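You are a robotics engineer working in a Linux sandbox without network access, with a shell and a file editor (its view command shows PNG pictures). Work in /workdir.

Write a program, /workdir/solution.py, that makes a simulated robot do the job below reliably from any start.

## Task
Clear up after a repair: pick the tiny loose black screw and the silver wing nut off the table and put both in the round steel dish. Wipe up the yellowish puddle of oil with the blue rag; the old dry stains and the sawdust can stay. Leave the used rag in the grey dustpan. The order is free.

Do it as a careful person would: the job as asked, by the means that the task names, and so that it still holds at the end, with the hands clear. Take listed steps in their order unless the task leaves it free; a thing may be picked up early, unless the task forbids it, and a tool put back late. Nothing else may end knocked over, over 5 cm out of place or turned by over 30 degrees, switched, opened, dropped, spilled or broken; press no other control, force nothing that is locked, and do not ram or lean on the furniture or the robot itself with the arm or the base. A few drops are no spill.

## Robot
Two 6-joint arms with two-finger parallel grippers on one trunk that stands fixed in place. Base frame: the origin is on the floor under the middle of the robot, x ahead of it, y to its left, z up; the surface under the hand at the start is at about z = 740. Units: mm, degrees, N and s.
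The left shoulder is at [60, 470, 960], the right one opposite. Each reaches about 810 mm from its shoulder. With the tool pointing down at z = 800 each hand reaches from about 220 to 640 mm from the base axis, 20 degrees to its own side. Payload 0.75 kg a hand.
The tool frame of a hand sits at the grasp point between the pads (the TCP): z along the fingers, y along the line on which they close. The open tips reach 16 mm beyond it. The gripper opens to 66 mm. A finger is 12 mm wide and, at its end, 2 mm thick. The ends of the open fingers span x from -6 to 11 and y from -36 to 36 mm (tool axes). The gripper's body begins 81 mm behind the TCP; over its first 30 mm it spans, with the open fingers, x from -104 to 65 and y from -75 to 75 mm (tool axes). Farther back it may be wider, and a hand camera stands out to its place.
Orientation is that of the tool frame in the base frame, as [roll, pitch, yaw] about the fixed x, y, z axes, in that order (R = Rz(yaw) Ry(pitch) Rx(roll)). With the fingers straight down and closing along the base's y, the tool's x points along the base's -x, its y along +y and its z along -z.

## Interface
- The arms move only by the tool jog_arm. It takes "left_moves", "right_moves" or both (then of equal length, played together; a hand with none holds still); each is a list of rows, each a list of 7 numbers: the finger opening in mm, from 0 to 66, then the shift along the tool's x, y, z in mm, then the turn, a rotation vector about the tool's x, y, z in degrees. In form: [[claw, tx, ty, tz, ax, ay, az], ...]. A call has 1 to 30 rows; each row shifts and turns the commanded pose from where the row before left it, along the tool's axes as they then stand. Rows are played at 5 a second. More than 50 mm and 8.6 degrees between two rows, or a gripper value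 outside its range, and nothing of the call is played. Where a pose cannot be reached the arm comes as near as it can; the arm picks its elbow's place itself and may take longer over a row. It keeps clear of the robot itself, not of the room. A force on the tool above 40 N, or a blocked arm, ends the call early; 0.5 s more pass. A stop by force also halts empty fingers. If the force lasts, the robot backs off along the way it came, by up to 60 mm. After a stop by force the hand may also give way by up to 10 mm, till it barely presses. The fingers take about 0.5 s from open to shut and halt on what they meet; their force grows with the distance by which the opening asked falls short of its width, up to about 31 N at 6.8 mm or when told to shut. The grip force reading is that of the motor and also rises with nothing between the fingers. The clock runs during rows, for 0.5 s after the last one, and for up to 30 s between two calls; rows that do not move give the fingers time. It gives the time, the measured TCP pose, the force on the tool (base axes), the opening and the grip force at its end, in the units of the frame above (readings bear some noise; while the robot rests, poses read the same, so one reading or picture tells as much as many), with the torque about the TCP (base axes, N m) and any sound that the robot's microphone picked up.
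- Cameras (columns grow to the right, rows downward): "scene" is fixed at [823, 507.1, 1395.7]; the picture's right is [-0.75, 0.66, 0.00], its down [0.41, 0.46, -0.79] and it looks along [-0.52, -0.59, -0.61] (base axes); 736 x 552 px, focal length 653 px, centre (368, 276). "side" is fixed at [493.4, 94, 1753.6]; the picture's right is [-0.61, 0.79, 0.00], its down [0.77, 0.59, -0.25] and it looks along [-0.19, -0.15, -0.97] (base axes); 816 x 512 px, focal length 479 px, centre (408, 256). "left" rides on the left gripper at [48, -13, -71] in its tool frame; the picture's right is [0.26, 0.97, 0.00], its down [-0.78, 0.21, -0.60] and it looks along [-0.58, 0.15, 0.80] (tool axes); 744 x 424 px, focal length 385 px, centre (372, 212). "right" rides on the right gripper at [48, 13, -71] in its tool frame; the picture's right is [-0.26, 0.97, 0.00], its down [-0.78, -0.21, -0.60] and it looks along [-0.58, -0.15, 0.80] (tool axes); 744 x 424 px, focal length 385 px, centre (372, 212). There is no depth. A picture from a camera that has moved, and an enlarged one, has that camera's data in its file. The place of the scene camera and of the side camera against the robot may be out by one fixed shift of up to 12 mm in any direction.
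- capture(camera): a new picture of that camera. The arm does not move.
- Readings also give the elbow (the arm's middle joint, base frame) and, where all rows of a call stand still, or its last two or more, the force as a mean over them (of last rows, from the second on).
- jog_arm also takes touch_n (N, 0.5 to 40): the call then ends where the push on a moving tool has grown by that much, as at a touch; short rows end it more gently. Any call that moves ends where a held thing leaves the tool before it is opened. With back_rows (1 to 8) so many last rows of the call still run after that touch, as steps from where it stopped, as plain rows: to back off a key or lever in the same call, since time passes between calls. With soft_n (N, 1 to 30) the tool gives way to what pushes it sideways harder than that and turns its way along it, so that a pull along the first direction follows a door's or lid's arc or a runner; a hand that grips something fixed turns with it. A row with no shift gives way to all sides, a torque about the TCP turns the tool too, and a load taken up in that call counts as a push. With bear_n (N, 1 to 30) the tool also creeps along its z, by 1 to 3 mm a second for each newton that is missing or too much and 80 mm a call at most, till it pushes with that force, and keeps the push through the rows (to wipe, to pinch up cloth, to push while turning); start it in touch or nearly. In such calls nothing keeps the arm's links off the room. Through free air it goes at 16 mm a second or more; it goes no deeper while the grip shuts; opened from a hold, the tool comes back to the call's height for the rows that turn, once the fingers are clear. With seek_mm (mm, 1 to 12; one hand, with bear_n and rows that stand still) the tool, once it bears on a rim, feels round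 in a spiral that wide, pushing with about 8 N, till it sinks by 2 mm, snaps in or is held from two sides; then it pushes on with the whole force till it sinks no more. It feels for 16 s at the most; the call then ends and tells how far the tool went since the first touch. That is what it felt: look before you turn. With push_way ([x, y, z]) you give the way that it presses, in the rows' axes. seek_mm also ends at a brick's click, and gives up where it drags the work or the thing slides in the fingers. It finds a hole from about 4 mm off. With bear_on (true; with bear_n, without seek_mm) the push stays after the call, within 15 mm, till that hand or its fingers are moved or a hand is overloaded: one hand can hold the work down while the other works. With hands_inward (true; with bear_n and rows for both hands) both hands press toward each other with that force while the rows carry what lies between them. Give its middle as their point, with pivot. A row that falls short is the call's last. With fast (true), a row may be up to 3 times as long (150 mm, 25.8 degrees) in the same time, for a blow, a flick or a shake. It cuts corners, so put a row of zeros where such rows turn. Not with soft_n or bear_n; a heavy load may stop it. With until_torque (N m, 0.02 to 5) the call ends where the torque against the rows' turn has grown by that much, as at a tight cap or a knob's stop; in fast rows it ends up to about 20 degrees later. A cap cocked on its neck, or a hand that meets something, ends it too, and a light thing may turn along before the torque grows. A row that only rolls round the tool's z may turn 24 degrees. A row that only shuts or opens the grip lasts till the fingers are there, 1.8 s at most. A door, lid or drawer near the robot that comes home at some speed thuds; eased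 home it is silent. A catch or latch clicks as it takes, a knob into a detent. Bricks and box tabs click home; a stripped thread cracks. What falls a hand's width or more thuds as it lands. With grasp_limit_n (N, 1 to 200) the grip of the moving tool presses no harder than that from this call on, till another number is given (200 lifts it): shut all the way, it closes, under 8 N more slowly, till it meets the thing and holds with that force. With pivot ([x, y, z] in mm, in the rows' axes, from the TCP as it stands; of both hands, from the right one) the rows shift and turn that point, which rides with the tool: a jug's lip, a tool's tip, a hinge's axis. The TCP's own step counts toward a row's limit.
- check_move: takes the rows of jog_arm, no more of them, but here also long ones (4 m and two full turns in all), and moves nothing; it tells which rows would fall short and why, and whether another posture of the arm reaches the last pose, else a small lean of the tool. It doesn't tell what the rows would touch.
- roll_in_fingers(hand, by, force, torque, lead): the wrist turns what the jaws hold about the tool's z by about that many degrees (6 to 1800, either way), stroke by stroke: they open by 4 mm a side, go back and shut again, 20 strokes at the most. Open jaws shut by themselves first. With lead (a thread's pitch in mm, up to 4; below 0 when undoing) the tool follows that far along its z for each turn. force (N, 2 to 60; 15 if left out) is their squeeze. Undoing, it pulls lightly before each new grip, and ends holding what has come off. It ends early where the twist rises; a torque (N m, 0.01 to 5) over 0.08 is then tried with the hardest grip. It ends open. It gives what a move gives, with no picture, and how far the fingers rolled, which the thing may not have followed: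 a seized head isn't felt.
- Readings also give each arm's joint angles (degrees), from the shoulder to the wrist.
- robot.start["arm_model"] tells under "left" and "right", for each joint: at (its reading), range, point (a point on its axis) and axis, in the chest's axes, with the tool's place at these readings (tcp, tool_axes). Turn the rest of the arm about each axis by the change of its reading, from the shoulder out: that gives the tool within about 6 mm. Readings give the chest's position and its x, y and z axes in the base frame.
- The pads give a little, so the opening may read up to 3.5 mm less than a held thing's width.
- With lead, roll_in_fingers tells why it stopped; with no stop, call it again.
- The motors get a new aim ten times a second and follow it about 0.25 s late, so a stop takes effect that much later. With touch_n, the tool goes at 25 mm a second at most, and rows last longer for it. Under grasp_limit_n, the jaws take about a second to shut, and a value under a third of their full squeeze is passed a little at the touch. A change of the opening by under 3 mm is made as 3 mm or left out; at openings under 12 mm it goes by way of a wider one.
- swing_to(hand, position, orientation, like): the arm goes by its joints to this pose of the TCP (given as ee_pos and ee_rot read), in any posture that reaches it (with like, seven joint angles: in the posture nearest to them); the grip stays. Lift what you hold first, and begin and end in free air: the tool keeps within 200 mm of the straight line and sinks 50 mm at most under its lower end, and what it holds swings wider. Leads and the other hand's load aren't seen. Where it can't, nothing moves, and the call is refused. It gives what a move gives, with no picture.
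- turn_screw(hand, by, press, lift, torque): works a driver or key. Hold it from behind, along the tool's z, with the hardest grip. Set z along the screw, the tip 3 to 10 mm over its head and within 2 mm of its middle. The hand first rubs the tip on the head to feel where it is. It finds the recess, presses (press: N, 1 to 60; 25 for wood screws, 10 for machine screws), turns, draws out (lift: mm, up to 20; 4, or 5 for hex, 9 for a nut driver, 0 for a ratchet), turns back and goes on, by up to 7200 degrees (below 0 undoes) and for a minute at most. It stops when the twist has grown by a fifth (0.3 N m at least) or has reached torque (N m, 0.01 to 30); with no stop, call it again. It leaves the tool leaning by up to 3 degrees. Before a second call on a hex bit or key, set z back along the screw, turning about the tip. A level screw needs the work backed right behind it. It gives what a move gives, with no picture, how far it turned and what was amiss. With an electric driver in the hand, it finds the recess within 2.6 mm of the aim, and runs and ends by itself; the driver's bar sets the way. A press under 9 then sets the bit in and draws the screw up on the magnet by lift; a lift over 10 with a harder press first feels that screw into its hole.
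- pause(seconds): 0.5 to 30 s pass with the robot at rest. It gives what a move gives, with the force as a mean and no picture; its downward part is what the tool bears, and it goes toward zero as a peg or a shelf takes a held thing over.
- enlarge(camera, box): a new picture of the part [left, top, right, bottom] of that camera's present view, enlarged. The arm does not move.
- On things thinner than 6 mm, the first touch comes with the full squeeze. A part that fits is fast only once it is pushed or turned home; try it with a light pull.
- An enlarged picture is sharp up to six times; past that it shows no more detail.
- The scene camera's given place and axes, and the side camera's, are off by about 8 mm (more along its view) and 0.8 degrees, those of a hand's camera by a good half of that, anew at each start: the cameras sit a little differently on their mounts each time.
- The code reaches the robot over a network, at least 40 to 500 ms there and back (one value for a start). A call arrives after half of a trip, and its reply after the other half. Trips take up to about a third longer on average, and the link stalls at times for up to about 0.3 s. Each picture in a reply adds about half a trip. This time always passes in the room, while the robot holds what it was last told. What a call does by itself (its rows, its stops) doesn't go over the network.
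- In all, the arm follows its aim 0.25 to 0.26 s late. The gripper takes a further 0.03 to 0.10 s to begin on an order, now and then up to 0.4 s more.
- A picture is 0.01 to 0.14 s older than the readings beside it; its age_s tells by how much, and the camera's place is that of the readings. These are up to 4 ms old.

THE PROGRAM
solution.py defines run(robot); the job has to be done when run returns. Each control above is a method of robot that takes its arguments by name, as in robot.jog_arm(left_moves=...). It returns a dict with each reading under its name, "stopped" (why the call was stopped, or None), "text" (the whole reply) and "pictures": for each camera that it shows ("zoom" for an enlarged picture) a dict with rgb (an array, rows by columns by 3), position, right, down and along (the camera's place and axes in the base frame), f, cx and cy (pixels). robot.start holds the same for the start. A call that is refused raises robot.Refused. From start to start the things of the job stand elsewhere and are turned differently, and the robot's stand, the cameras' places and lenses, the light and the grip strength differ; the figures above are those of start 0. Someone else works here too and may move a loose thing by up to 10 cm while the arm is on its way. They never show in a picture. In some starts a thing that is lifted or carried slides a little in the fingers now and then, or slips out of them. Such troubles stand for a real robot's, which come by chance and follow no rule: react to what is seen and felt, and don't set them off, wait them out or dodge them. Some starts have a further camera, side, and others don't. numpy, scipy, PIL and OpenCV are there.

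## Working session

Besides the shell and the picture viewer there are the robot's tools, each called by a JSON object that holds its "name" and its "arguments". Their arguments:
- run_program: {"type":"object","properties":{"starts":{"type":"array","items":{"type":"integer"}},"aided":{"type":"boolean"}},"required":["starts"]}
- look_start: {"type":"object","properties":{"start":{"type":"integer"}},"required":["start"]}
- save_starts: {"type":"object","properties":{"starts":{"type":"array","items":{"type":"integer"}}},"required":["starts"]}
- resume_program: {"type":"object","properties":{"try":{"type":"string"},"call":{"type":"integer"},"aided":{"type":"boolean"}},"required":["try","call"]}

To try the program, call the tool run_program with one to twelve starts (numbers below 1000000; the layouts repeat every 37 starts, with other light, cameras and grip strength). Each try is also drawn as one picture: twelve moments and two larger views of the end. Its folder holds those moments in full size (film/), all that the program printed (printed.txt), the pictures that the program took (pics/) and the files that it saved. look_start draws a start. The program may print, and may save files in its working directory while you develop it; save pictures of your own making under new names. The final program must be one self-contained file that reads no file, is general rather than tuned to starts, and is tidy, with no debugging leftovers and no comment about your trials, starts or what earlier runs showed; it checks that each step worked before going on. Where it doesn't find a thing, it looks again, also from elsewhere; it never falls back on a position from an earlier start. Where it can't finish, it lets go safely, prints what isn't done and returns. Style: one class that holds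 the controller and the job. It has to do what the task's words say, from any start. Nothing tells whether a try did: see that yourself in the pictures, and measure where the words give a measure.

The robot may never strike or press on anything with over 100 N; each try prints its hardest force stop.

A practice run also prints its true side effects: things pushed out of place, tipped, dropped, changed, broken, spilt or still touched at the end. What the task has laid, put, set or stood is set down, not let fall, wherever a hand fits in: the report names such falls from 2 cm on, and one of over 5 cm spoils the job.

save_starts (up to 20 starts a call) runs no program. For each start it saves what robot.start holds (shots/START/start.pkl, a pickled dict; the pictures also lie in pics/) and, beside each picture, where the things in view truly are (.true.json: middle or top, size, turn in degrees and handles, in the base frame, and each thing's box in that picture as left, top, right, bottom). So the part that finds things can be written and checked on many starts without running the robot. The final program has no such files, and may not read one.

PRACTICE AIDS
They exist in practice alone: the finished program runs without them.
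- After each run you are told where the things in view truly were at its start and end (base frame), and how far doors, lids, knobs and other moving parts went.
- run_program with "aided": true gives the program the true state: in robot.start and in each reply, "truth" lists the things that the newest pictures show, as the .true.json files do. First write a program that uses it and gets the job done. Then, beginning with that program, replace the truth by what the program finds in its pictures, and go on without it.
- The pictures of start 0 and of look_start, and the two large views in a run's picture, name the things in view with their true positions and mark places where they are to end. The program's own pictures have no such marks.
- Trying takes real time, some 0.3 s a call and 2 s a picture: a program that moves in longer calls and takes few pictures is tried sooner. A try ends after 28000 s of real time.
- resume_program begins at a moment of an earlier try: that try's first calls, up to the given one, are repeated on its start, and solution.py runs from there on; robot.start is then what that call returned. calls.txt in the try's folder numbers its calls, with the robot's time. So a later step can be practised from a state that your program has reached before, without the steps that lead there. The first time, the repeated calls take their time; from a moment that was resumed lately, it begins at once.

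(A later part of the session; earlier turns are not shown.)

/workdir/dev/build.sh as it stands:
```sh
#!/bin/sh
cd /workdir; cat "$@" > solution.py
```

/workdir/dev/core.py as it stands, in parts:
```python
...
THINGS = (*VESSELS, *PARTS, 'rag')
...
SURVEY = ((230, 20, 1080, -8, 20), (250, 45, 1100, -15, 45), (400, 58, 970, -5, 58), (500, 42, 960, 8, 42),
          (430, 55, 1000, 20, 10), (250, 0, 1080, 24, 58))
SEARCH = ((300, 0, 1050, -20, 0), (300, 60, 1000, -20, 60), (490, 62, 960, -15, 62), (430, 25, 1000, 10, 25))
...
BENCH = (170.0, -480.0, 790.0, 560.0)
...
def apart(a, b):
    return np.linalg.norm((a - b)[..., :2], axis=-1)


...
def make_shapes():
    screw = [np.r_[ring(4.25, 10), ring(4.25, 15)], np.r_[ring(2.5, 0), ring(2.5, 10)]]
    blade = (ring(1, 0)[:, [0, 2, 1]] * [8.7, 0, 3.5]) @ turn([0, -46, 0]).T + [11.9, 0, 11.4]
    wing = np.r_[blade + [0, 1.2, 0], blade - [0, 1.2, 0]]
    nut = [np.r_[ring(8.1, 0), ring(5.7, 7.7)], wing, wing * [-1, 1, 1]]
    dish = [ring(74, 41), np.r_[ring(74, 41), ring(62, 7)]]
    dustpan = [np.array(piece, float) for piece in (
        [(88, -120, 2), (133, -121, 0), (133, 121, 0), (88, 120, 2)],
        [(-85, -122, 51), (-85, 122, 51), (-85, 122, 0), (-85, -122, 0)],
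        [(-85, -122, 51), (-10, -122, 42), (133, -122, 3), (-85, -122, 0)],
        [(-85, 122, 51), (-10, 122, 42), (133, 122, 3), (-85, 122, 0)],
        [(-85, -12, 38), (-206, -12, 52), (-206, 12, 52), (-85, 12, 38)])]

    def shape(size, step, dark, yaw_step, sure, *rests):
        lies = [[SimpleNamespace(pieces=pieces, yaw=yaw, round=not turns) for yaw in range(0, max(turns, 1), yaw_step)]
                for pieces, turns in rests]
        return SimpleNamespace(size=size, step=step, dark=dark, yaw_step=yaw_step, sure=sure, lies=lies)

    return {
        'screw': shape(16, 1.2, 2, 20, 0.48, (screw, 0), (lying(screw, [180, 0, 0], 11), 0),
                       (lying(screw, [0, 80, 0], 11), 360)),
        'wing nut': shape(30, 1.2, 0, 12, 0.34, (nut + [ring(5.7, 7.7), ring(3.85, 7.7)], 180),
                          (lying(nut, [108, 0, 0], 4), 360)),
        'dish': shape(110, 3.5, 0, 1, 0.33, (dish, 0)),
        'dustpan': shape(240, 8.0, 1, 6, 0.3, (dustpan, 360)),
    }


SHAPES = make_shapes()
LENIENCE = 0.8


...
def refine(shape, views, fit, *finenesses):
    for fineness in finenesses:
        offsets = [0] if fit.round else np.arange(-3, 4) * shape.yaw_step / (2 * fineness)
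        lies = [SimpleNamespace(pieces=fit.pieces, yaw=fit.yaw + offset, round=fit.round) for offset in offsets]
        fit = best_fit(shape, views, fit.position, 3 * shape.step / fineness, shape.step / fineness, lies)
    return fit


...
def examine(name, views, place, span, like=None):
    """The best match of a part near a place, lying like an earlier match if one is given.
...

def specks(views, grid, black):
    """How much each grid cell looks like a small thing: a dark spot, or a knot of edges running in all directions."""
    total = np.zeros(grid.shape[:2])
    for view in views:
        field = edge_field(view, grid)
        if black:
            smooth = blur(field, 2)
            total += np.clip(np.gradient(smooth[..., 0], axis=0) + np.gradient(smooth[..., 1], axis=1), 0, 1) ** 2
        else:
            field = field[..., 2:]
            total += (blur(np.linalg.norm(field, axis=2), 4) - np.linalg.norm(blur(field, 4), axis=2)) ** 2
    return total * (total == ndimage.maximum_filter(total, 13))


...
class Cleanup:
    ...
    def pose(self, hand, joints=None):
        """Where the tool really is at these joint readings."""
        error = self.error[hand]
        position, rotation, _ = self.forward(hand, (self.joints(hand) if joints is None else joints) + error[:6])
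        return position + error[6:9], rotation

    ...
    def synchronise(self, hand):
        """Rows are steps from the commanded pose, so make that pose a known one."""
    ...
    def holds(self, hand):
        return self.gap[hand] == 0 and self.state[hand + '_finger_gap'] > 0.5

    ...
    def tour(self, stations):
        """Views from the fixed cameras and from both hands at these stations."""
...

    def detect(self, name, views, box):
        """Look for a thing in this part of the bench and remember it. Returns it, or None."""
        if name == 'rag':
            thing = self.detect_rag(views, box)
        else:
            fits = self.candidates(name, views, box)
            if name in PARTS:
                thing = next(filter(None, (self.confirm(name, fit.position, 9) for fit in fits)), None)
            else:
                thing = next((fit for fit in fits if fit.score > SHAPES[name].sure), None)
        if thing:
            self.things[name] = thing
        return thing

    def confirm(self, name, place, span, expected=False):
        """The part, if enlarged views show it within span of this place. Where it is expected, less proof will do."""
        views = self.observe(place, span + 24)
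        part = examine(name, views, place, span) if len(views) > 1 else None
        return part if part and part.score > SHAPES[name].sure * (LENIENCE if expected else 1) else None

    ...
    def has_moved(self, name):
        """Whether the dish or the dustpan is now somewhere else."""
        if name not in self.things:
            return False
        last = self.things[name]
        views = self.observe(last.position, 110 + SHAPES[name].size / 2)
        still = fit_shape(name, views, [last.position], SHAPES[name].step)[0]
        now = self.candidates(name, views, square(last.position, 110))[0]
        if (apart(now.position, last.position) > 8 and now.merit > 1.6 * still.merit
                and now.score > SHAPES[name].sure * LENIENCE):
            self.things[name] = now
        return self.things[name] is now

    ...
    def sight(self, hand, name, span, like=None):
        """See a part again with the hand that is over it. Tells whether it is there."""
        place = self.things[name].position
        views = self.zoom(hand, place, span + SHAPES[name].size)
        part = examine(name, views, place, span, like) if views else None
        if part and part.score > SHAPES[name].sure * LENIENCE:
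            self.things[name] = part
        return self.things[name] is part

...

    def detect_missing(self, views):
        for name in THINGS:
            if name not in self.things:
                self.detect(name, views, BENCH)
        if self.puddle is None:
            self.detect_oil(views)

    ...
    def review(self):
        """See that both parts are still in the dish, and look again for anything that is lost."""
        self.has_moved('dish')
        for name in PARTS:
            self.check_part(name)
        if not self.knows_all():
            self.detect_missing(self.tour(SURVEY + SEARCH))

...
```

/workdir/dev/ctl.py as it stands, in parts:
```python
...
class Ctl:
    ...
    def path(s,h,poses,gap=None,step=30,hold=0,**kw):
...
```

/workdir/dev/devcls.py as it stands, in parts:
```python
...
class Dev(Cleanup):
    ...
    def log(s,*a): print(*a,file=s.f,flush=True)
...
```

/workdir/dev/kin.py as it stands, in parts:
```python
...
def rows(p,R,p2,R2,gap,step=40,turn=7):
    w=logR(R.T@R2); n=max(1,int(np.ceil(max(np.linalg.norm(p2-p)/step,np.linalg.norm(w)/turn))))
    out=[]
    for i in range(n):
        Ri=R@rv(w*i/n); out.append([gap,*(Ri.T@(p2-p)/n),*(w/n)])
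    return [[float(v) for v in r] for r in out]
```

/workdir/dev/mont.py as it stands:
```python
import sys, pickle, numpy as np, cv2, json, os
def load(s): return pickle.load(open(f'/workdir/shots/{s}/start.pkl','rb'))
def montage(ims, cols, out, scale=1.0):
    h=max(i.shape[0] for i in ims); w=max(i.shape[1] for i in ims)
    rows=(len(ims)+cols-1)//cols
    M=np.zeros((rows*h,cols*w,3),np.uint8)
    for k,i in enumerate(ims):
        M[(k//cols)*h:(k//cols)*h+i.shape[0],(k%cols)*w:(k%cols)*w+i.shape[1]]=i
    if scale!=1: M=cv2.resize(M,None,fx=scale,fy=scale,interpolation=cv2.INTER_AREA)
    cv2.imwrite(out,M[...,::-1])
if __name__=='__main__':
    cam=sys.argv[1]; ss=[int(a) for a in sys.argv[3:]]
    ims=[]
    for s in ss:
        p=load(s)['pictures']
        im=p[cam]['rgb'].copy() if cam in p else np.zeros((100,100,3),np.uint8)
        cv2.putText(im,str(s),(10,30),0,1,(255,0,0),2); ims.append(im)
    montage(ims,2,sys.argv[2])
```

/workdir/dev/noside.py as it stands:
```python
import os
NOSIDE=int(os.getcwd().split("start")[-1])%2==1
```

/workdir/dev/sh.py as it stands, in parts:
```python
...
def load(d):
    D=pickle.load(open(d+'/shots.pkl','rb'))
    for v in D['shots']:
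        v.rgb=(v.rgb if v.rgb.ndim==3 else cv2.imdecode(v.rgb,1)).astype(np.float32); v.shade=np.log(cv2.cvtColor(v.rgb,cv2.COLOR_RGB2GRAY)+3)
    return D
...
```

```bash
cd /workdir && grep -n "screw\|^left\|^right\|^scene" runs/020_start575865/log.txt | head -60; cat dev/sh.py; grep -h "^left \[\|^right \[" runs/0{17,18,19,20}*/log.txt | sed 's/.*\] \(\[[^]]*\]\) \[[^]]*\]$/\1/' | tr '\n' ' '
```

```text
7:left [ 0.87  0.5   0.62 -3.   -2.45  1.63 -0.36  2.26  6.01  0.13 -0.27 -0.01] [-0.83  1.28 -5.95] [173. 165. 161.]
8:right [ 0.11  0.17 -0.48  0.7  -0.92  5.33 -0.84 -5.98  2.81 -0.46  0.48  0.04] [-13.85  -4.32  12.95] [173. 173. 171.]
9:scene [  0.91   0.58   0.23 -13.67   6.44  -9.95] None [192. 193. 185.]
14:   fit screw v0.. n13 -> [ 342. -291.  740.] yaw 0 rest 0 score 0.51 next [0.28, 0.28, 0.28] | err [ 7. -2.]
15:   ex screw v16 n3 [ 342. -291.  740.] -> 0.46 r0 yaw 0 d [-2.  0.] err [ 5. -2.]
16:   ex screw v19 n2 [ 660. -155.  740.] -> 0.27 r2 yaw 205 d [ 7. -8.] err [332. 126.]
17:   ex screw v21 n2 [ 666. -141.  740.] -> 0.22 r2 yaw 35 d [7. 6.] err [339. 154.]
18:   ex screw v23 n3 [ 653. -192.  740.] -> 0.20 r2 yaw 185 d [-1.  8.] err [317. 105.]
24:   fit screw v26.. n9 -> [ 342. -291.  740.] yaw 0 rest 0 score 0.51 next [0.34, 0.28, 0.26] | err [ 7. -2.]
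25:   ex screw v35 n3 [ 342. -291.  740.] -> 0.46 r0 yaw 0 d [-1.  1.] err [ 6. -2.]
26:   ex screw v38 n2 [ 618. -346.  740.] -> 0.16 r2 yaw 165 d [ 11. -10.] err [294. -67.]
27:   ex screw v40 n3 [ 618. -320.  740.] -> 0.17 r2 yaw 215 d [10. -8.] err [293. -38.]
28:   ex screw v43 n2 [ 612. -346.  740.] -> 0.15 r2 yaw 130 d [10. -3.] err [287. -60.]
86:320.7 > find ['screw']
90:   fit screw v129.. n13 -> [ 341. -291.  740.] yaw 0 rest 0 score 0.45 next [0.32, 0.24, 0.28] | err [ 6. -2.]
91:   ex screw v142 n3 [ 341. -291.  740.] -> 0.47 r0 yaw 0 d [-1.  0.] err [ 6. -2.]
92:   ex screw v145 n3 [ 652. -190.  740.] -> 0.20 r2 yaw 180 d [0. 7.] err [317. 105.]
93:   ex screw v148 n2 [ 668. -139.  740.] -> 0.22 r2 yaw 35 d [5. 5.] err [338. 155.]
94:   ex screw v150 n2 [ 654. -211.  740.] -> 0.14 r2 yaw 260 d [-5. 10.] err [314.  88.]
98:   fit screw v152.. n9 -> [ 342. -291.  740.] yaw 0 rest 0 score 0.49 next [0.32, 0.3, 0.33] | err [ 7. -2.]
99:   ex screw v161 n3 [ 342. -291.  740.] -> 0.46 r0 yaw 0 d [-1.  0.] err [ 6. -2.]
100:   ex screw v164 n2 [ 618. -346.  740.] -> 0.18 r2 yaw 195 d [11. -8.] err [293. -66.]
101:   ex screw v166 n3 [352. 309. 744.] -> 0.22 r2 yaw 145 d [ 1. -8.] err [ 17. 590.]
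102:   ex screw v169 n3 [367. 326. 744.] -> 0.20 r2 yaw 105 d [ 2. -8.] err [ 34. 607.]
106:   fit screw v172.. n21 -> [ 342. -291.  740.] yaw 0 rest 0 score 0.50 next [0.27, 0.28, 0.26] | err [ 7. -2.]
107:   ex screw v193 n3 [ 342. -291.  740.] -> 0.46 r0 yaw 0 d [-1.  1.] err [ 6. -2.]
108:   ex screw v196 n2 [ 666. -141.  740.] -> 0.21 r2 yaw 35 d [8. 7.] err [339. 155.]
109:   ex screw v198 n3 [ 653. -192.  740.] -> 0.20 r2 yaw 185 d [-1.  8.] err [318. 105.]
110:   ex screw v201 n2 [ 661. -154.  740.] -> 0.28 r2 yaw 205 d [ 6. -8.] err [332. 126.]
114:500.6 > find ['screw']
118:   fit screw v209.. n13 -> [ 342. -291.  740.] yaw 0 rest 0 score 0.49 next [0.27, 0.26, 0.28] | err [ 7. -2.]
119:   ex screw v222 n3 [ 342. -291.  740.] -> 0.45 r0 yaw 0 d [-1.  0.] err [ 6. -2.]
120:   ex screw v225 n2 [ 666. -140.  740.] -> 0.22 r2 yaw 35 d [7. 6.] err [338. 155.]
121:   ex screw v227 n2 [ 660. -155.  740.] -> 0.27 r2 yaw 205 d [ 7. -7.] err [332. 126.]
122:   ex screw v229 n2 [ 655. -211.  740.] -> 0.14 r2 yaw 260 d [-5. 10.] err [315.  89.]
126:   fit screw v231.. n9 -> [ 342. -291.  740.] yaw 0 rest 0 score 0.49 next [0.32, 0.29, 0.29] | err [ 7. -2.]
127:   ex screw v240 n3 [ 342. -291.  740.] -> 0.46 r0 yaw 0 d [-1.  0.] err [ 6. -2.]
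128:   ex screw v243 n2 [ 618. -346.  740.] -> 0.17 r2 yaw 165 d [ 11. -10.] err [294. -67.]
129:   ex screw v245 n3 [351. 309. 744.] -> 0.22 r2 yaw 145 d [ 1. -8.] err [ 17. 590.]
130:   ex screw v248 n3 [368. 325. 744.] -> 0.20 r1 yaw 0 d [ 1. -7.] err [ 34. 607.]
134:   fit screw v251.. n21 -> [ 342. -291.  740.] yaw 0 rest 0 score 0.50 next [0.29, 0.3, 0.23] | err [ 7. -2.]
135:   ex screw v272 n3 [ 342. -291.  740.] -> 0.46 r0 yaw 0 d [-1.  0.] err [ 6. -2.]
136:   ex screw v275 n3 [ 653. -192.  740.] -> 0.27 r2 yaw 40 d [7. 7.] err [325. 104.]
137:   ex screw v278 n2 [ 663. -158.  740.] -> 0.24 r2 yaw 305 d [ 2. -3.] err [330. 128.]
138:   ex screw v280 n2 [ 667. -139.  740.] -> 0.22 r2 yaw 35 d [7. 4.] err [339. 155.]
142:674.8 > find ['screw']
146:   fit screw v288.. n13 -> [ 342. -291.  740.] yaw 0 rest 0 score 0.48 next [0.29, 0.27, 0.28] | err [ 7. -2.]
147:   ex screw v301 n3 [ 342. -291.  740.] -> 0.46 r0 yaw 0 d [-1.  0.] err [ 6. -2.]
148:   ex screw v304 n2 [ 665. -141.  740.] -> 0.22 r2 yaw 35 d [8. 7.] err [338. 155.]
149:   ex screw v306 n2 [ 655. -211.  740.] -> 0.21 r2 yaw 220 d [11.  3.] err [331.  81.]
150:   ex screw v308 n3 [ 653. -192.  740.] -> 0.27 r2 yaw 40 d [7. 7.] err [325. 104.]
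154:   fit screw v311.. n9 -> [ 342. -291.  740.] yaw 0 rest 0 score 0.49 next [0.28, 0.3, 0.34] | err [ 7. -2.]
155:   ex screw v320 n3 [ 342. -291.  740.] -> 0.46 r0 yaw 0 d [-1.  0.] err [ 6. -2.]
156:   ex screw v323 n2 [ 619. -346.  740.] -> 0.18 r2 yaw 205 d [10. -8.] err [293. -65.]
157:   ex screw v325 n3 [351. 309. 744.] -> 0.22 r2 yaw 140 d [ 2. -8.] err [ 17. 591.]
158:   ex screw v328 n3 [366. 326. 744.] -> 0.20 r2 yaw 105 d [ 2. -9.] err [ 34. 606.]
162:   fit screw v331.. n21 -> [ 342. -291.  740.] yaw 0 rest 0 score 0.54 next [0.27, 0.28] | err [ 7. -2.]
163:   ex screw v352 n3 [ 342. -291.  740.] -> 0.46 r0 yaw 0 d [-1.  0.] err [ 6. -2.]
164:   ex screw v355 n3 [ 342. -291.  740.] -> 0.46 r0 yaw 0 d [-1.  0.] err [ 6. -2.]
165:   ex screw v358 n2 [ 667. -140.  740.] -> 0.22 r2 yaw 35 d [7. 6.] err [339. 155.]
import sys,pickle,cv2,numpy as np; sys.path.insert(0,'/workdir/dev')
from mont import montage
from core import project
def load(d):
    D=pickle.load(open(d+'/shots.pkl','rb'))
    for v in D['shots']:
        v.rgb=(v.rgb if v.rgb.ndim==3 else cv2.imdecode(v.rgb,1)).astype(np.float32); v.shade=np.log(cv2.cvtColor(v.rgb,cv2.COLOR_RGB2GRAY)+3)
    return D
if __name__=='__main__':
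    D=load(sys.argv[1]); S=D['shots']
    if len(sys.argv)==2: print(' '.join('%d:%s/%s'%(i,s.camera,s.tag) for i,s in enumerate(S)))
    else:
        cols=int(sys.argv[2]); sc=float(sys.argv[3]); ims=[]
        for i in sys.argv[4:]:
            s=S[int(i)]; im=s.rgb.astype(np.uint8); cv2.putText(im,'%s %s'%(i,s.tag),(10,30),0,1,(255,0,0),2)
            for n,t in getattr(s,'T',D['T']).items():
                if n in('hex socket screw','wing nut','steel parts dish'):
                    c=np.array(t['centre'],float); 
                    for z in t['foot_top_z']:
                        c[2]=z; u=project(s,c); cv2.drawMarker(im,(int(u[0]),int(u[1])),(255,0,255),cv2.MARKER_CROSS,7,1)
            ims.append(im)
        montage(ims,cols,'/workdir/view/a.png',sc)
[-0.92  0.97 -6.33] [-1.53  0.5  -1.53] [ -6.15  -0.5  -10.02] [ 0.07  0.68 -8.18] [-5.43  1.32 -0.88] [-5.5  -2.92 -0.03] [1.17 0.55 0.73] [-3.15  3.55 -1.25] [-1.47  0.7   1.43] [-2.13  0.68  3.32] [-5.3   3.82  4.07] [-7.38  0.83  2.32] [-5.22  0.78  4.23] [-3.68 -1.25 -2.25] [-0.77 -5.63 -0.57] [-8.05  4.37  1.35] [-10.28   1.67   6.15] [-9.27 -0.28 -0.22] [-11.02  -5.92  -3.83] [-2.02  2.68 -4.82] [-6.75  3.3   2.8 ] [  0.32  -1.62 -10.13] [-3.5   3.53 -4.07] [-2.87  2.98 -0.62] [-5.22  3.37  4.02] [-7.88  0.83  2.5 ] [-0.42  1.67 -0.7 ] [-2.05 -3.53  2.62] [-5.93  1.32  2.08] [ 1.23 -2.5  -4.27] [-1.22  0.55  3.6 ] [-9.07 -2.63  5.8 ] [-4.42 -3.85 -6.92] [ 1.82  3.17 -8.7 ] [-5.17 -2.55  0.48] [-3.53  5.17 -1.72] [-1.25  0.42  3.38] [-9.12 -1.92  1.53] [-1.77  0.6   6.08] [-4.78  2.68 -3.8 ] [-7.43  1.87  3.82] [ 1.23  2.05 -5.02] [-10.05   3.07   7.78] [  3.15   9.33 -11.87] [ 3.82 -3.17 -3.67] [-7.97 -2.13  1.77] [-10.52   1.28  14.48] [-7.68  1.07  1.93] [-8.72  0.58 -4.63] [-1.27  0.97 -8.72] [-6.18  0.33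  6.12] [ 0.27  2.97 -7.6 ] [-6.42  1.3   4.68] [-4.12 -2.58  1.42] [-0.83  1.28 -5.95] [-13.85  -4.32  12.95] [-1.8  -3.8  -0.85] [-9.87 -2.78  2.43] [-7.25  2.83  5.8 ] [-10.33  -5.67  10.52] [-0.67 -2.63 -6.1 ] [-3.68 -4.6   0.83] [-12.08   8.25   9.1 ] [-1.02 -0.28 -4.32] 
```

```bash
cd /workdir && export OMP_NUM_THREADS=1 OPENBLAS_NUM_THREADS=1 && python dev/sh.py runs/020_start575865 3 0.7 16 17 18 12 6 0
```

```text
(no output)
```

View /workdir/view/a.png

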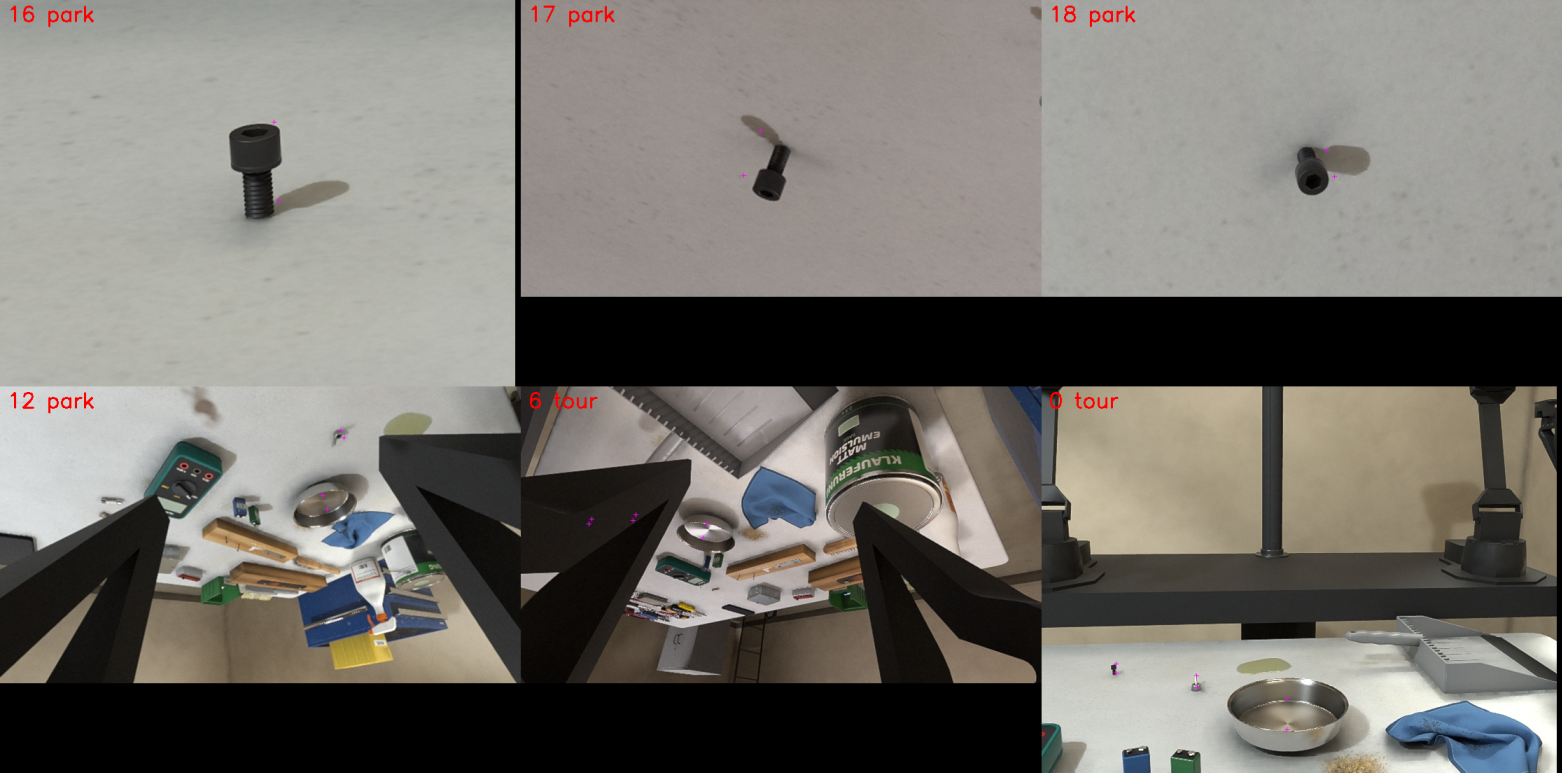

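```bash
cd /workdir && cat > dev/sc.py <<'EOF'
import re,glob,numpy as np,collections
R=collections.defaultdict(list)
for f in sorted(glob.glob('runs/*/log.txt')):
    if int(f[5:8])<14: continue
    for l in open(f):
        m=re.search(r'ex (wing nut|screw) v\d+ n(\d) \[([^\]]*)\] -> ([\d.]+) r(\d).*err \[([^\]]*)\]',l)
        if m:
            e=np.hypot(*map(float,m[6].split())); z=float(m[3].split()[2])
            R[m[1],'multi' if int(m[2])>1 else 'single','dish' if z>750 else 'table','true' if e<18 else 'false'].append((float(m[4]),f[5:-8],m[5],int(e)))
for k in sorted(R):
    v=sorted(R[k]); s=[x[0] for x in v]
    print(k,len(v),np.percentile(s,[0,5,25,50,75,95,100]).round(2), v[:4] if k[3]=='true' else v[-4:])
EOF
python dev/sc.py
```

```text
('screw', 'multi', 'dish', 'false') 3 [0.16 0.16 0.16 0.17 0.19 0.21 0.21] [(0.16, '019_start112159', '2', 74), (0.17, '019_start112159', '2', 42), (0.21, '019_start112159', '2', 104)]
('screw', 'multi', 'dish', 'true') 50 [0.33 0.36 0.51 0.55 0.6  0.63 0.66] [(0.33, '019_start112159', '0', 3), (0.34, '019_start112159', '0', 3), (0.36, '019_start112159', '2', 12), (0.37, '019_start112159', '2', 9)]
('screw', 'multi', 'table', 'false') 52 [0.01 0.02 0.15 0.2  0.22 0.27 0.28] [(0.27, '020_start575865', '2', 355), (0.27, '020_start575865', '2', 355), (0.28, '019_start112159', '2', 207), (0.28, '020_start575865', '2', 355)]
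('screw', 'multi', 'table', 'true') 74 [0.45 0.46 0.52 0.59 0.64 0.66 0.67] [(0.45, '020_start575865', '0', 6), (0.46, '020_start575865', '0', 5), (0.46, '020_start575865', '0', 6), (0.46, '020_start575865', '0', 6)]
('screw', 'single', 'dish', 'false') 1 [0.02 0.02 0.02 0.02 0.02 0.02 0.02] [(0.02, '016_start32', '2', 26)]
('screw', 'single', 'dish', 'true') 44 [0.09 0.18 0.38 0.47 0.52 0.65 0.65] [(0.09, '018_start661', '2', 10), (0.11, '018_start310363', '1', 6), (0.18, '017_start661', '1', 3), (0.19, '015_start9', '1', 2)]
('screw', 'single', 'table', 'false') 7 [0.01 0.01 0.01 0.01 0.01 0.07 0.1 ] [(0.01, '019_start813094', '0', 93), (0.01, '020_start289622', '0', 67), (0.01, '020_start759756', '0', 69), (0.1, '020_start733334', '0', 53)]
('screw', 'single', 'table', 'true') 54 [0.02 0.54 0.59 0.63 0.65 0.66 0.67] [(0.02, '020_start660957', '0', 14), (0.41, '020_start660957', '2', 2), (0.54, '016_start33', '0', 6), (0.54, '019_start104020', '0', 5)]
('wing nut', 'multi', 'dish', 'true') 41 [0.29 0.38 0.46 0.49 0.51 0.57 0.6 ] [(0.29, '020_start449652', '1', 10), (0.33, '020_start719637', '0', 5), (0.38, '019_start112159', '0', 1), (0.39, '018_start310363', '0', 5)]
('wing nut', 'multi', 'table', 'false') 3 [0.04 0.04 0.06 0.07 0.11 0.14 0.15] [(0.04, '020_start575865', '1', 91), (0.07, '015_start4', '1', 39), (0.15, '019_start374720', '1', 81)]
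('wing nut', 'multi', 'table', 'true') 58 [0.37 0.4  0.43 0.46 0.48 0.5  0.52] [(0.37, '015_start4', '0', 5), (0.38, '020_start719637', '0', 4), (0.39, '017_start550', '0', 6), (0.4, '017_start439', '0', 5)]
('wing nut', 'single', 'dish', 'false') 1 [0.16 0.16 0.16 0.16 0.16 0.16 0.16] [(0.16, '016_start18', '1', 19)]
('wing nut', 'single', 'dish', 'true') 47 [0.14 0.24 0.42 0.46 0.5  0.54 0.62] [(0.14, '015_start9', '0', 14), (0.19, '016_start28', '1', 10), (0.22, '019_start813094', '1', 1), (0.27, '020_start289622', '0', 9)]
('wing nut', 'single', 'table', 'false') 2 [0.09 0.09 0.1  0.1  0.1  0.11 0.11] [(0.09, '015_start4', '0', 61), (0.11, '020_start575865', '0', 81)]
('wing nut', 'single', 'table', 'true') 56 [0.32 0.39 0.44 0.46 0.49 0.56 0.61] [(0.32, '016_start22', '0', 3), (0.34, '020_start289622', '0', 5), (0.38, '016_start28', '0', 5), (0.39, '020_start660957', '0', 2)]
```

```bash
cd /workdir && export OMP_NUM_THREADS=1 OPENBLAS_NUM_THREADS=1 && cat > dev/ex2.py <<'EOF'
import sys,re,glob,numpy as np; sys.path.insert(0,'/workdir/dev')
from sh import load
from core import *
np.set_printoptions(precision=2,suppress=True,linewidth=200)
d=sys.argv[1]; D=load(d); S=D['shots']; seen=set()
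for l in open(d+'/log.txt'):
    m=re.search(r'ex (wing nut|screw) v(\d+) n(\d) \[([^\]]*)\] -> ([\d.]+) r(\d).*err \[([^\]]*)\]',l)
    if not m or int(m[3])<2 or m[4] in seen: continue
    seen.add(m[4]); name=m[1]; V=S[int(m[2]):int(m[2])+int(m[3])]; p=np.array(m[4].split(),float); sh=SHAPES[name]
    f=examine(name,V,p,9)
    a=[refine(sh,[v],f,2,4) for v in V]; b=[refine(sh,[v],f,1,2,4) for v in V]
    print(name,p,m[5],'err',m[7],[v.camera for v in V],np.array([x.score for x in a]),np.array([x.score for x in b]),[(x.position-f.position)[:2] for x in b])
EOF
python dev/ex2.py runs/020_start575865; python dev/ex2.py runs/019_start112159
```

```text
wing nut [ 409. -158.  740.] 0.44 err  7. -2. ['scene', 'left', 'right'] [0.28 0.45 0.43] [0.28 0.45 0.43] [array([-2.4,  1.2]), array([0.9, 0.3]), array([-0.9,  1.5])]
screw [ 342. -291.  740.] 0.46 err  5. -2. ['scene', 'left', 'right'] [0.29 0.22 0.63] [0.31 0.3  0.63] [array([1.2, 0. ]), array([ 3. , -2.7]), array([0.3, 0.3])]
screw [ 660. -155.  740.] 0.27 err 332. 126. ['left', 'right'] [0.28 0.25] [0.28 0.26] [array([0. , 0.3]), array([2.7, 0.9])]
screw [ 666. -141.  740.] 0.22 err 339. 154. ['left', 'right'] [0.21 0.23] [0.23 0.18] [array([-3. ,  2.4]), array([-4.5, -4.5])]
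screw [ 653. -192.  740.] 0.20 err 317. 105. ['scene', 'left', 'right'] [0.   0.33 0.08] [0.   0.33 0.19] [array([-6.3, -6.3]), array([0. , 0.6]), array([ 0. , -6.3])]
screw [ 618. -346.  740.] 0.16 err 294. -67. ['left', 'right'] [0.02 0.34] [0.02 0.34] [array([-0.3, -0.3]), array([0.3, 0. ])]
screw [ 618. -320.  740.] 0.17 err 293. -38. ['scene', 'left', 'right'] [0.   0.02 0.3 ] [0.   0.03 0.31] [array([-6.3, -6.3]), array([-3.9,  2.7]), array([-0.6,  0.9])]
screw [ 612. -346.  740.] 0.15 err 287. -60. ['left', 'right'] [0.02 0.28] [0.02 0.28] [array([-4.2,  4.5]), array([0.9, 0.3])]
wing nut [ 410. -159.  740.] 0.04 err  87. -27. ['scene', 'left', 'right'] [0.03 0.04 0.04] [0.02 0.04 0.04] [array([ 3.9, -2.1]), array([3.9, 3.6]), array([0.3, 0. ])]
wing nut [ 337. -125.  740.] 0.45 err  7. -3. ['scene', 'left', 'right'] [0.32 0.43 0.47] [0.32 0.43 0.47] [array([-0.3,  2.4]), array([ 0.9, -1.5]), array([-1.2,  1.5])]
wing nut [591. -28. 754.] 0.44 err 9. 2. ['scene', 'left', 'right'] [0.11 0.54 0.23] [0.22 0.54 0.36] [array([-2.7, -2.1]), array([0., 0.]), array([-1.5, -3.6])]
screw [ 341. -291.  740.] 0.47 err  6. -2. ['scene', 'left', 'right'] [0.31 0.21 0.63] [0.28 0.3  0.63] [array([0.9, 0. ]), array([ 3. , -3.6]), array([0.3, 0. ])]
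screw [ 652. -190.  740.] 0.20 err 317. 105. ['scene', 'left', 'right'] [0.   0.3  0.24] [0.   0.33 0.24] [array([-6.3, -6.3]), array([-2.1,  3.6]), array([-1.5, -2.7])]
screw [ 668. -139.  740.] 0.22 err 338. 155. ['left', 'right'] [0.19 0.23] [0.22 0.19] [array([-2.7,  2.1]), array([-3.3, -3. ])]
screw [ 654. -211.  740.] 0.14 err 314.  88. ['left', 'right'] [0.06 0.21] [0.1  0.21] [array([-0.6,  3.9]), array([-0.3, -0.3])]
screw [352. 309. 744.] 0.22 err  17. 590. ['scene', 'left', 'right'] [0.02 0.38 0.05] [0.05 0.39 0.09] [array([1.8, 5.1]), array([ 3.9, -2.4]), array([-0.6,  5.4])]
screw [367. 326. 744.] 0.20 err  34. 607. ['scene', 'left', 'right'] [0.04 0.3  0.1 ] [0.03 0.3  0.11] [array([5.7, 1.2]), array([ 0.9, -0.3]), array([-3.9, -4.8])]
screw [ 661. -154.  740.] 0.28 err 332. 126. ['left', 'right'] [0.27 0.28] [0.27 0.28] [array([-0.6,  0.9]), array([2.1, 0.9])]
wing nut [591. -29. 754.] 0.46 err 9. 2. ['scene', 'left', 'right'] [0.11 0.52 0.38] [0.24 0.52 0.38] [array([-3.3, -1.8]), array([0., 0.]), array([-1.8, -2.7])]
screw [ 666. -140.  740.] 0.22 err 338. 155. ['left', 'right'] [0.22 0.23] [0.22 0.28] [array([-2.1,  1.8]), array([5.1, 4.5])]
screw [ 655. -211.  740.] 0.14 err 315.  89. ['left', 'right'] [0.09 0.21] [0.15 0.22] [array([2.1, 6.3]), array([-3.9,  2.1])]
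screw [351. 309. 744.] 0.22 err  17. 590. ['scene', 'left', 'right'] [0.03 0.37 0.07] [0.05 0.41 0.06] [array([0.9, 5.4]), array([ 3.6, -2.1]), array([-1.2,  3.3])]
screw [368. 325. 744.] 0.20 err  34. 607. ['scene', 'left', 'right'] [0.   0.32 0.07] [0.03 0.32 0.11] [array([0.3, 3.3]), array([0.3, 0. ]), array([-5.1, -0.3])]
screw [ 663. -158.  740.] 0.24 err 330. 128. ['left', 'right'] [0.29 0.18] [0.29 0.17] [array([ 0.6, -0.3]), array([ 3. , -0.6])]
screw [ 667. -139.  740.] 0.22 err 339. 155. ['left', 'right'] [0.22 0.23] [0.22 0.19] [array([-3.3,  2.7]), array([-3. , -2.4])]
screw [ 665. -141.  740.] 0.22 err 338. 155. ['left', 'right'] [0.21 0.23] [0.22 0.21] [array([-3. ,  2.7]), array([-0.9, -0.9])]
screw [ 619. -346.  740.] 0.18 err 293. -65. ['left', 'right'] [0.02 0.34] [0.03 0.34] [array([1.8, 0.9]), array([0.9, 0. ])]
screw [366. 326. 744.] 0.20 err  34. 606. ['scene', 'left', 'right'] [0.03 0.29 0.1 ] [0.02 0.27 0.12] [array([5.7, 1.8]), array([-0.9,  0.6]), array([-4.5, -4.8])]
screw [ 667. -140.  740.] 0.22 err 339. 155. ['left', 'right'] [0.22 0.23] [0.21 0.22] [array([-2.4,  1.5]), array([-0.9, -0.9])]
screw [ 655. -209.  740.] 0.14 err 328.  79. ['left', 'right'] [0.22 0.21] [0.26 0.21] [array([-3.3,  6. ]), array([2.7, 1.2])]
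wing nut [ 370. -106.  740.] 0.43 err 2. 1. ['scene', 'left', 'right'] [0.45 0.32 0.42] [0.45 0.32 0.42] [array([-1.2, -0.6]), array([1.5, 0. ]), array([-0.3,  0.6])]
screw [ 361. -255.  740.] 0.53 err -0.  0. ['scene', 'left', 'right'] [0.4  0.11 0.65] [0.39 0.31 0.65] [array([ 2.1, -0.9]), array([3.6, 5.4]), array([0.3, 0.6])]
wing nut [497. -90. 754.] 0.38 err  1. -0. ['scene', 'left', 'right'] [0.39 0.39 0.37] [0.39 0.37 0.33] [array([0., 0.]), array([2.1, 1.2]), array([ 0.3, -1.5])]
screw [468. -59. 754.] 0.34 err  3. -0. ['scene', 'left', 'right'] [0.25 0.27 0.38] [0.24 0.27 0.33] [array([ 0.9, -0.6]), array([0.9, 1.5]), array([-0.3, -0.3])]
screw [471. -65. 754.] 0.36 err   8. -10. ['scene', 'left', 'right'] [0.24 0.46 0.01] [0.24 0.46 0.02] [array([2.4, 2.7]), array([0., 0.]), array([ 6.3, -1.8])]
screw [ 459. -130.  754.] 0.16 err  -4. -74. ['scene', 'left', 'right'] [0.02 0.01 0.3 ] [0.09 0.02 0.3 ] [array([6.3, 4.2]), array([-4.5, -0.6]), array([-0.3,  0. ])]
screw [438. -90. 754.] 0.17 err -27. -33. ['scene', 'left', 'right'] [0.05 0.28 0.06] [0.1  0.28 0.13] [array([-2.4, -6. ]), array([-0.3, -0.3]), array([-0.9, -5.4])]
screw [558. -87. 754.] 0.21 err 101. -25. ['scene', 'left', 'right'] [0.12 0.01 0.29] [0.15 0.04 0.31] [array([ 2.1, -5.1]), array([-2.4,  6.3]), array([-6. , -5.4])]
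screw [467. -55. 754.] 0.37 err  6. -7. ['scene', 'left', 'right'] [0.24 0.49 0.1 ] [0.29 0.48 0.18] [array([0.9, 1.5]), array([ 0.3, -1.5]), array([-5.1,  0.9])]
screw [ 656. -110.  740.] 0.24 err 199. -59. ['scene', 'left', 'right'] [0.15 0.25 0.23] [0.17 0.25 0.23] [array([-5.4,  4.5]), array([0. , 0.9]), array([-1.5, -1.8])]
screw [ 647. -144.  740.] 0.28 err 191. -80. ['scene', 'left', 'right'] [0.04 0.33 0.23] [0.1  0.33 0.25] [array([-5.7, -2.1]), array([-0.9,  0.6]), array([-3.9, -3.9])]
screw [660. -92. 740.] 0.17 err 198. -36. ['scene', 'left', 'right'] [0.13 0.16 0.18] [0.13 0.16 0.18] [array([2.1, 2.4]), array([-1.2,  1.2]), array([0.6, 0. ])]
screw [308. 320. 744.] 0.15 err -160.  374. ['scene', 'left', 'right'] [0.   0.29 0.01] [0.   0.29 0.01] [array([1.5, 3. ]), array([0., 0.]), array([-5.1, -1.8])]
screw [ 610. -292.  740.] 0.16 err  157. -246. ['left', 'right'] [0.01 0.28] [0.01 0.28] [array([4.5, 3.9]), array([0.3, 0. ])]
screw [ 610. -319.  740.] 0.14 err  156. -254. ['left', 'right'] [0.02 0.2 ] [0.04 0.2 ] [array([-5.4,  1.2]), array([0.6, 0.3])]
screw [469. -49. 754.] 0.33 err  3. -0. ['scene', 'left', 'right'] [0.13 0.13 0.55] [0.12 0.19 0.55] [array([ 2.4, -3.9]), array([-4.2,  0.6]), array([0.3, 0. ])]
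```

```bash
cd /workdir && cp dev/core.py dev/core_v3.py && python - <<'EOF'
p='/workdir/dev/core.py'; s=open(p).read()
def rep(a,b):
    global s
    assert s.count(a)==1,(a,s.count(a)); s=s.replace(a,b)
rep("shape(16, 1.2, 2, 20, 0.48,","shape(16, 1.2, 2, 20, 0.4,")
rep('''    def detect(self, name, views, box):
''','''    def detect(self, name, views, box, lenient=False):
''')
rep("self.confirm(name, fit.position, 9) for fit in fits","self.confirm(name, fit.position, 9, lenient) for fit in fits")
rep("if fit.score > SHAPES[name].sure), None)","if convinces(name, fit, lenient)), None)")
rep('''    def confirm(self, name, place, span, expected=False):
        """The part, if enlarged views show it within span of this place. Where it is expected, less proof will do."""
''','''    def confirm(self, name, place, span, lenient):
        """The part, if enlarged views show it within span of this place."""
''')
rep("return part if part and part.score > SHAPES[name].sure * (LENIENCE if expected else 1) else None","return part if part and convinces(name, part, lenient) else None")
rep('''        if (apart(now.position, last.position) > 8 and now.merit > 1.6 * still.merit
                and now.score > SHAPES[name].sure * LENIENCE):
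''','''        if apart(now.position, last.position) > 8 and now.merit > 1.6 * still.merit and convinces(name, now, True):
''')
rep("if part and part.score > SHAPES[name].sure * LENIENCE:","if part and convinces(name, part, True):")
rep('''    def detect_missing(self, views):
        for name in THINGS:
            if name not in self.things:
                self.detect(name, views, BENCH)
''','''    def detect_missing(self, views, lenient=False):
        for name in THINGS:
            if name not in self.things:
                self.detect(name, views, BENCH, lenient)
''')
rep("self.detect_missing(self.tour(SURVEY + SEARCH))","self.detect_missing(self.tour(SURVEY + SEARCH), lenient=True)")
rep("LENIENCE = 0.8\n","")
rep('''def specks(views''','''def convinces(name, fit, lenient):
    """Whether a match is good enough. Where a thing is expected, or shows nowhere else, less proof will do."""
    return fit.score > SHAPES[name].sure * (0.8 if lenient else 1)


def specks(views''')
open(p,'w').write(s)
EOF
grep -n LENIENCE dev/*.py | head; awk 'length>120' dev/core.py; cat dev/pickstarts.py; python dev/pickstarts.py 4 2 5 11 14 20 27
```

```text
dev/core_v3.py:142:LENIENCE = 0.8
dev/core_v3.py:825:        return part if part and part.score > SHAPES[name].sure * (LENIENCE if expected else 1) else None
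dev/core_v3.py:876:                and now.score > SHAPES[name].sure * LENIENCE):
dev/core_v3.py:967:        if part and part.score > SHAPES[name].sure * LENIENCE:
import sys,random
random.seed(int(sys.argv[1])); print([37*random.randrange(30,26000)+int(l) for l in sys.argv[2:]])
[287270, 368821, 126181, 875508, 481316, 581704]
```

```bash
cd /workdir && cat > dev/slip.py <<'EOF'
import random
_ST=int(os.getcwd().split("start")[-1]); _rnd=random.Random(_ST)
_todo={} if _ST in (575865,163986) else {'wing nut':_rnd.randrange(0,3),'screw':_rnd.randrange(0,3),'rag':_rnd.randrange(0,14)}
_jog=Dev.jog; _handling=Dev.handling
def handling(s,hand,name):
    s.cur=name; return _handling(s,hand,name)
def jog(s,hand,rows):
    n=getattr(s,'cur',None)
    if hand==s.busy and s.holds(hand) and n in _todo and len(rows)>2:
        _todo[n]-=1
        if _todo[n]<0:
            del _todo[n]; k=_rnd.randrange(1,len(rows))
            _jog(s,hand,rows[:k]); _jog(s,hand,[[40 if n=='rag' else 20,0,0,0,0,0,0]]*3); _jog(s,hand,[[0,0,0,0,0,0,0]]*2)
            s.log('   !! SLIP',n,s.pose(hand)[0].round(0),s.state[hand+'_finger_gap']); s.synchronise(hand); return False
    return _jog(s,hand,rows)
Dev.jog=jog; Dev.handling=handling
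EOF
dev/build.sh dev/core.py dev/devcls.py dev/noside.py dev/slip.py; python -m py_compile solution.py
```

```text
(no output)
```

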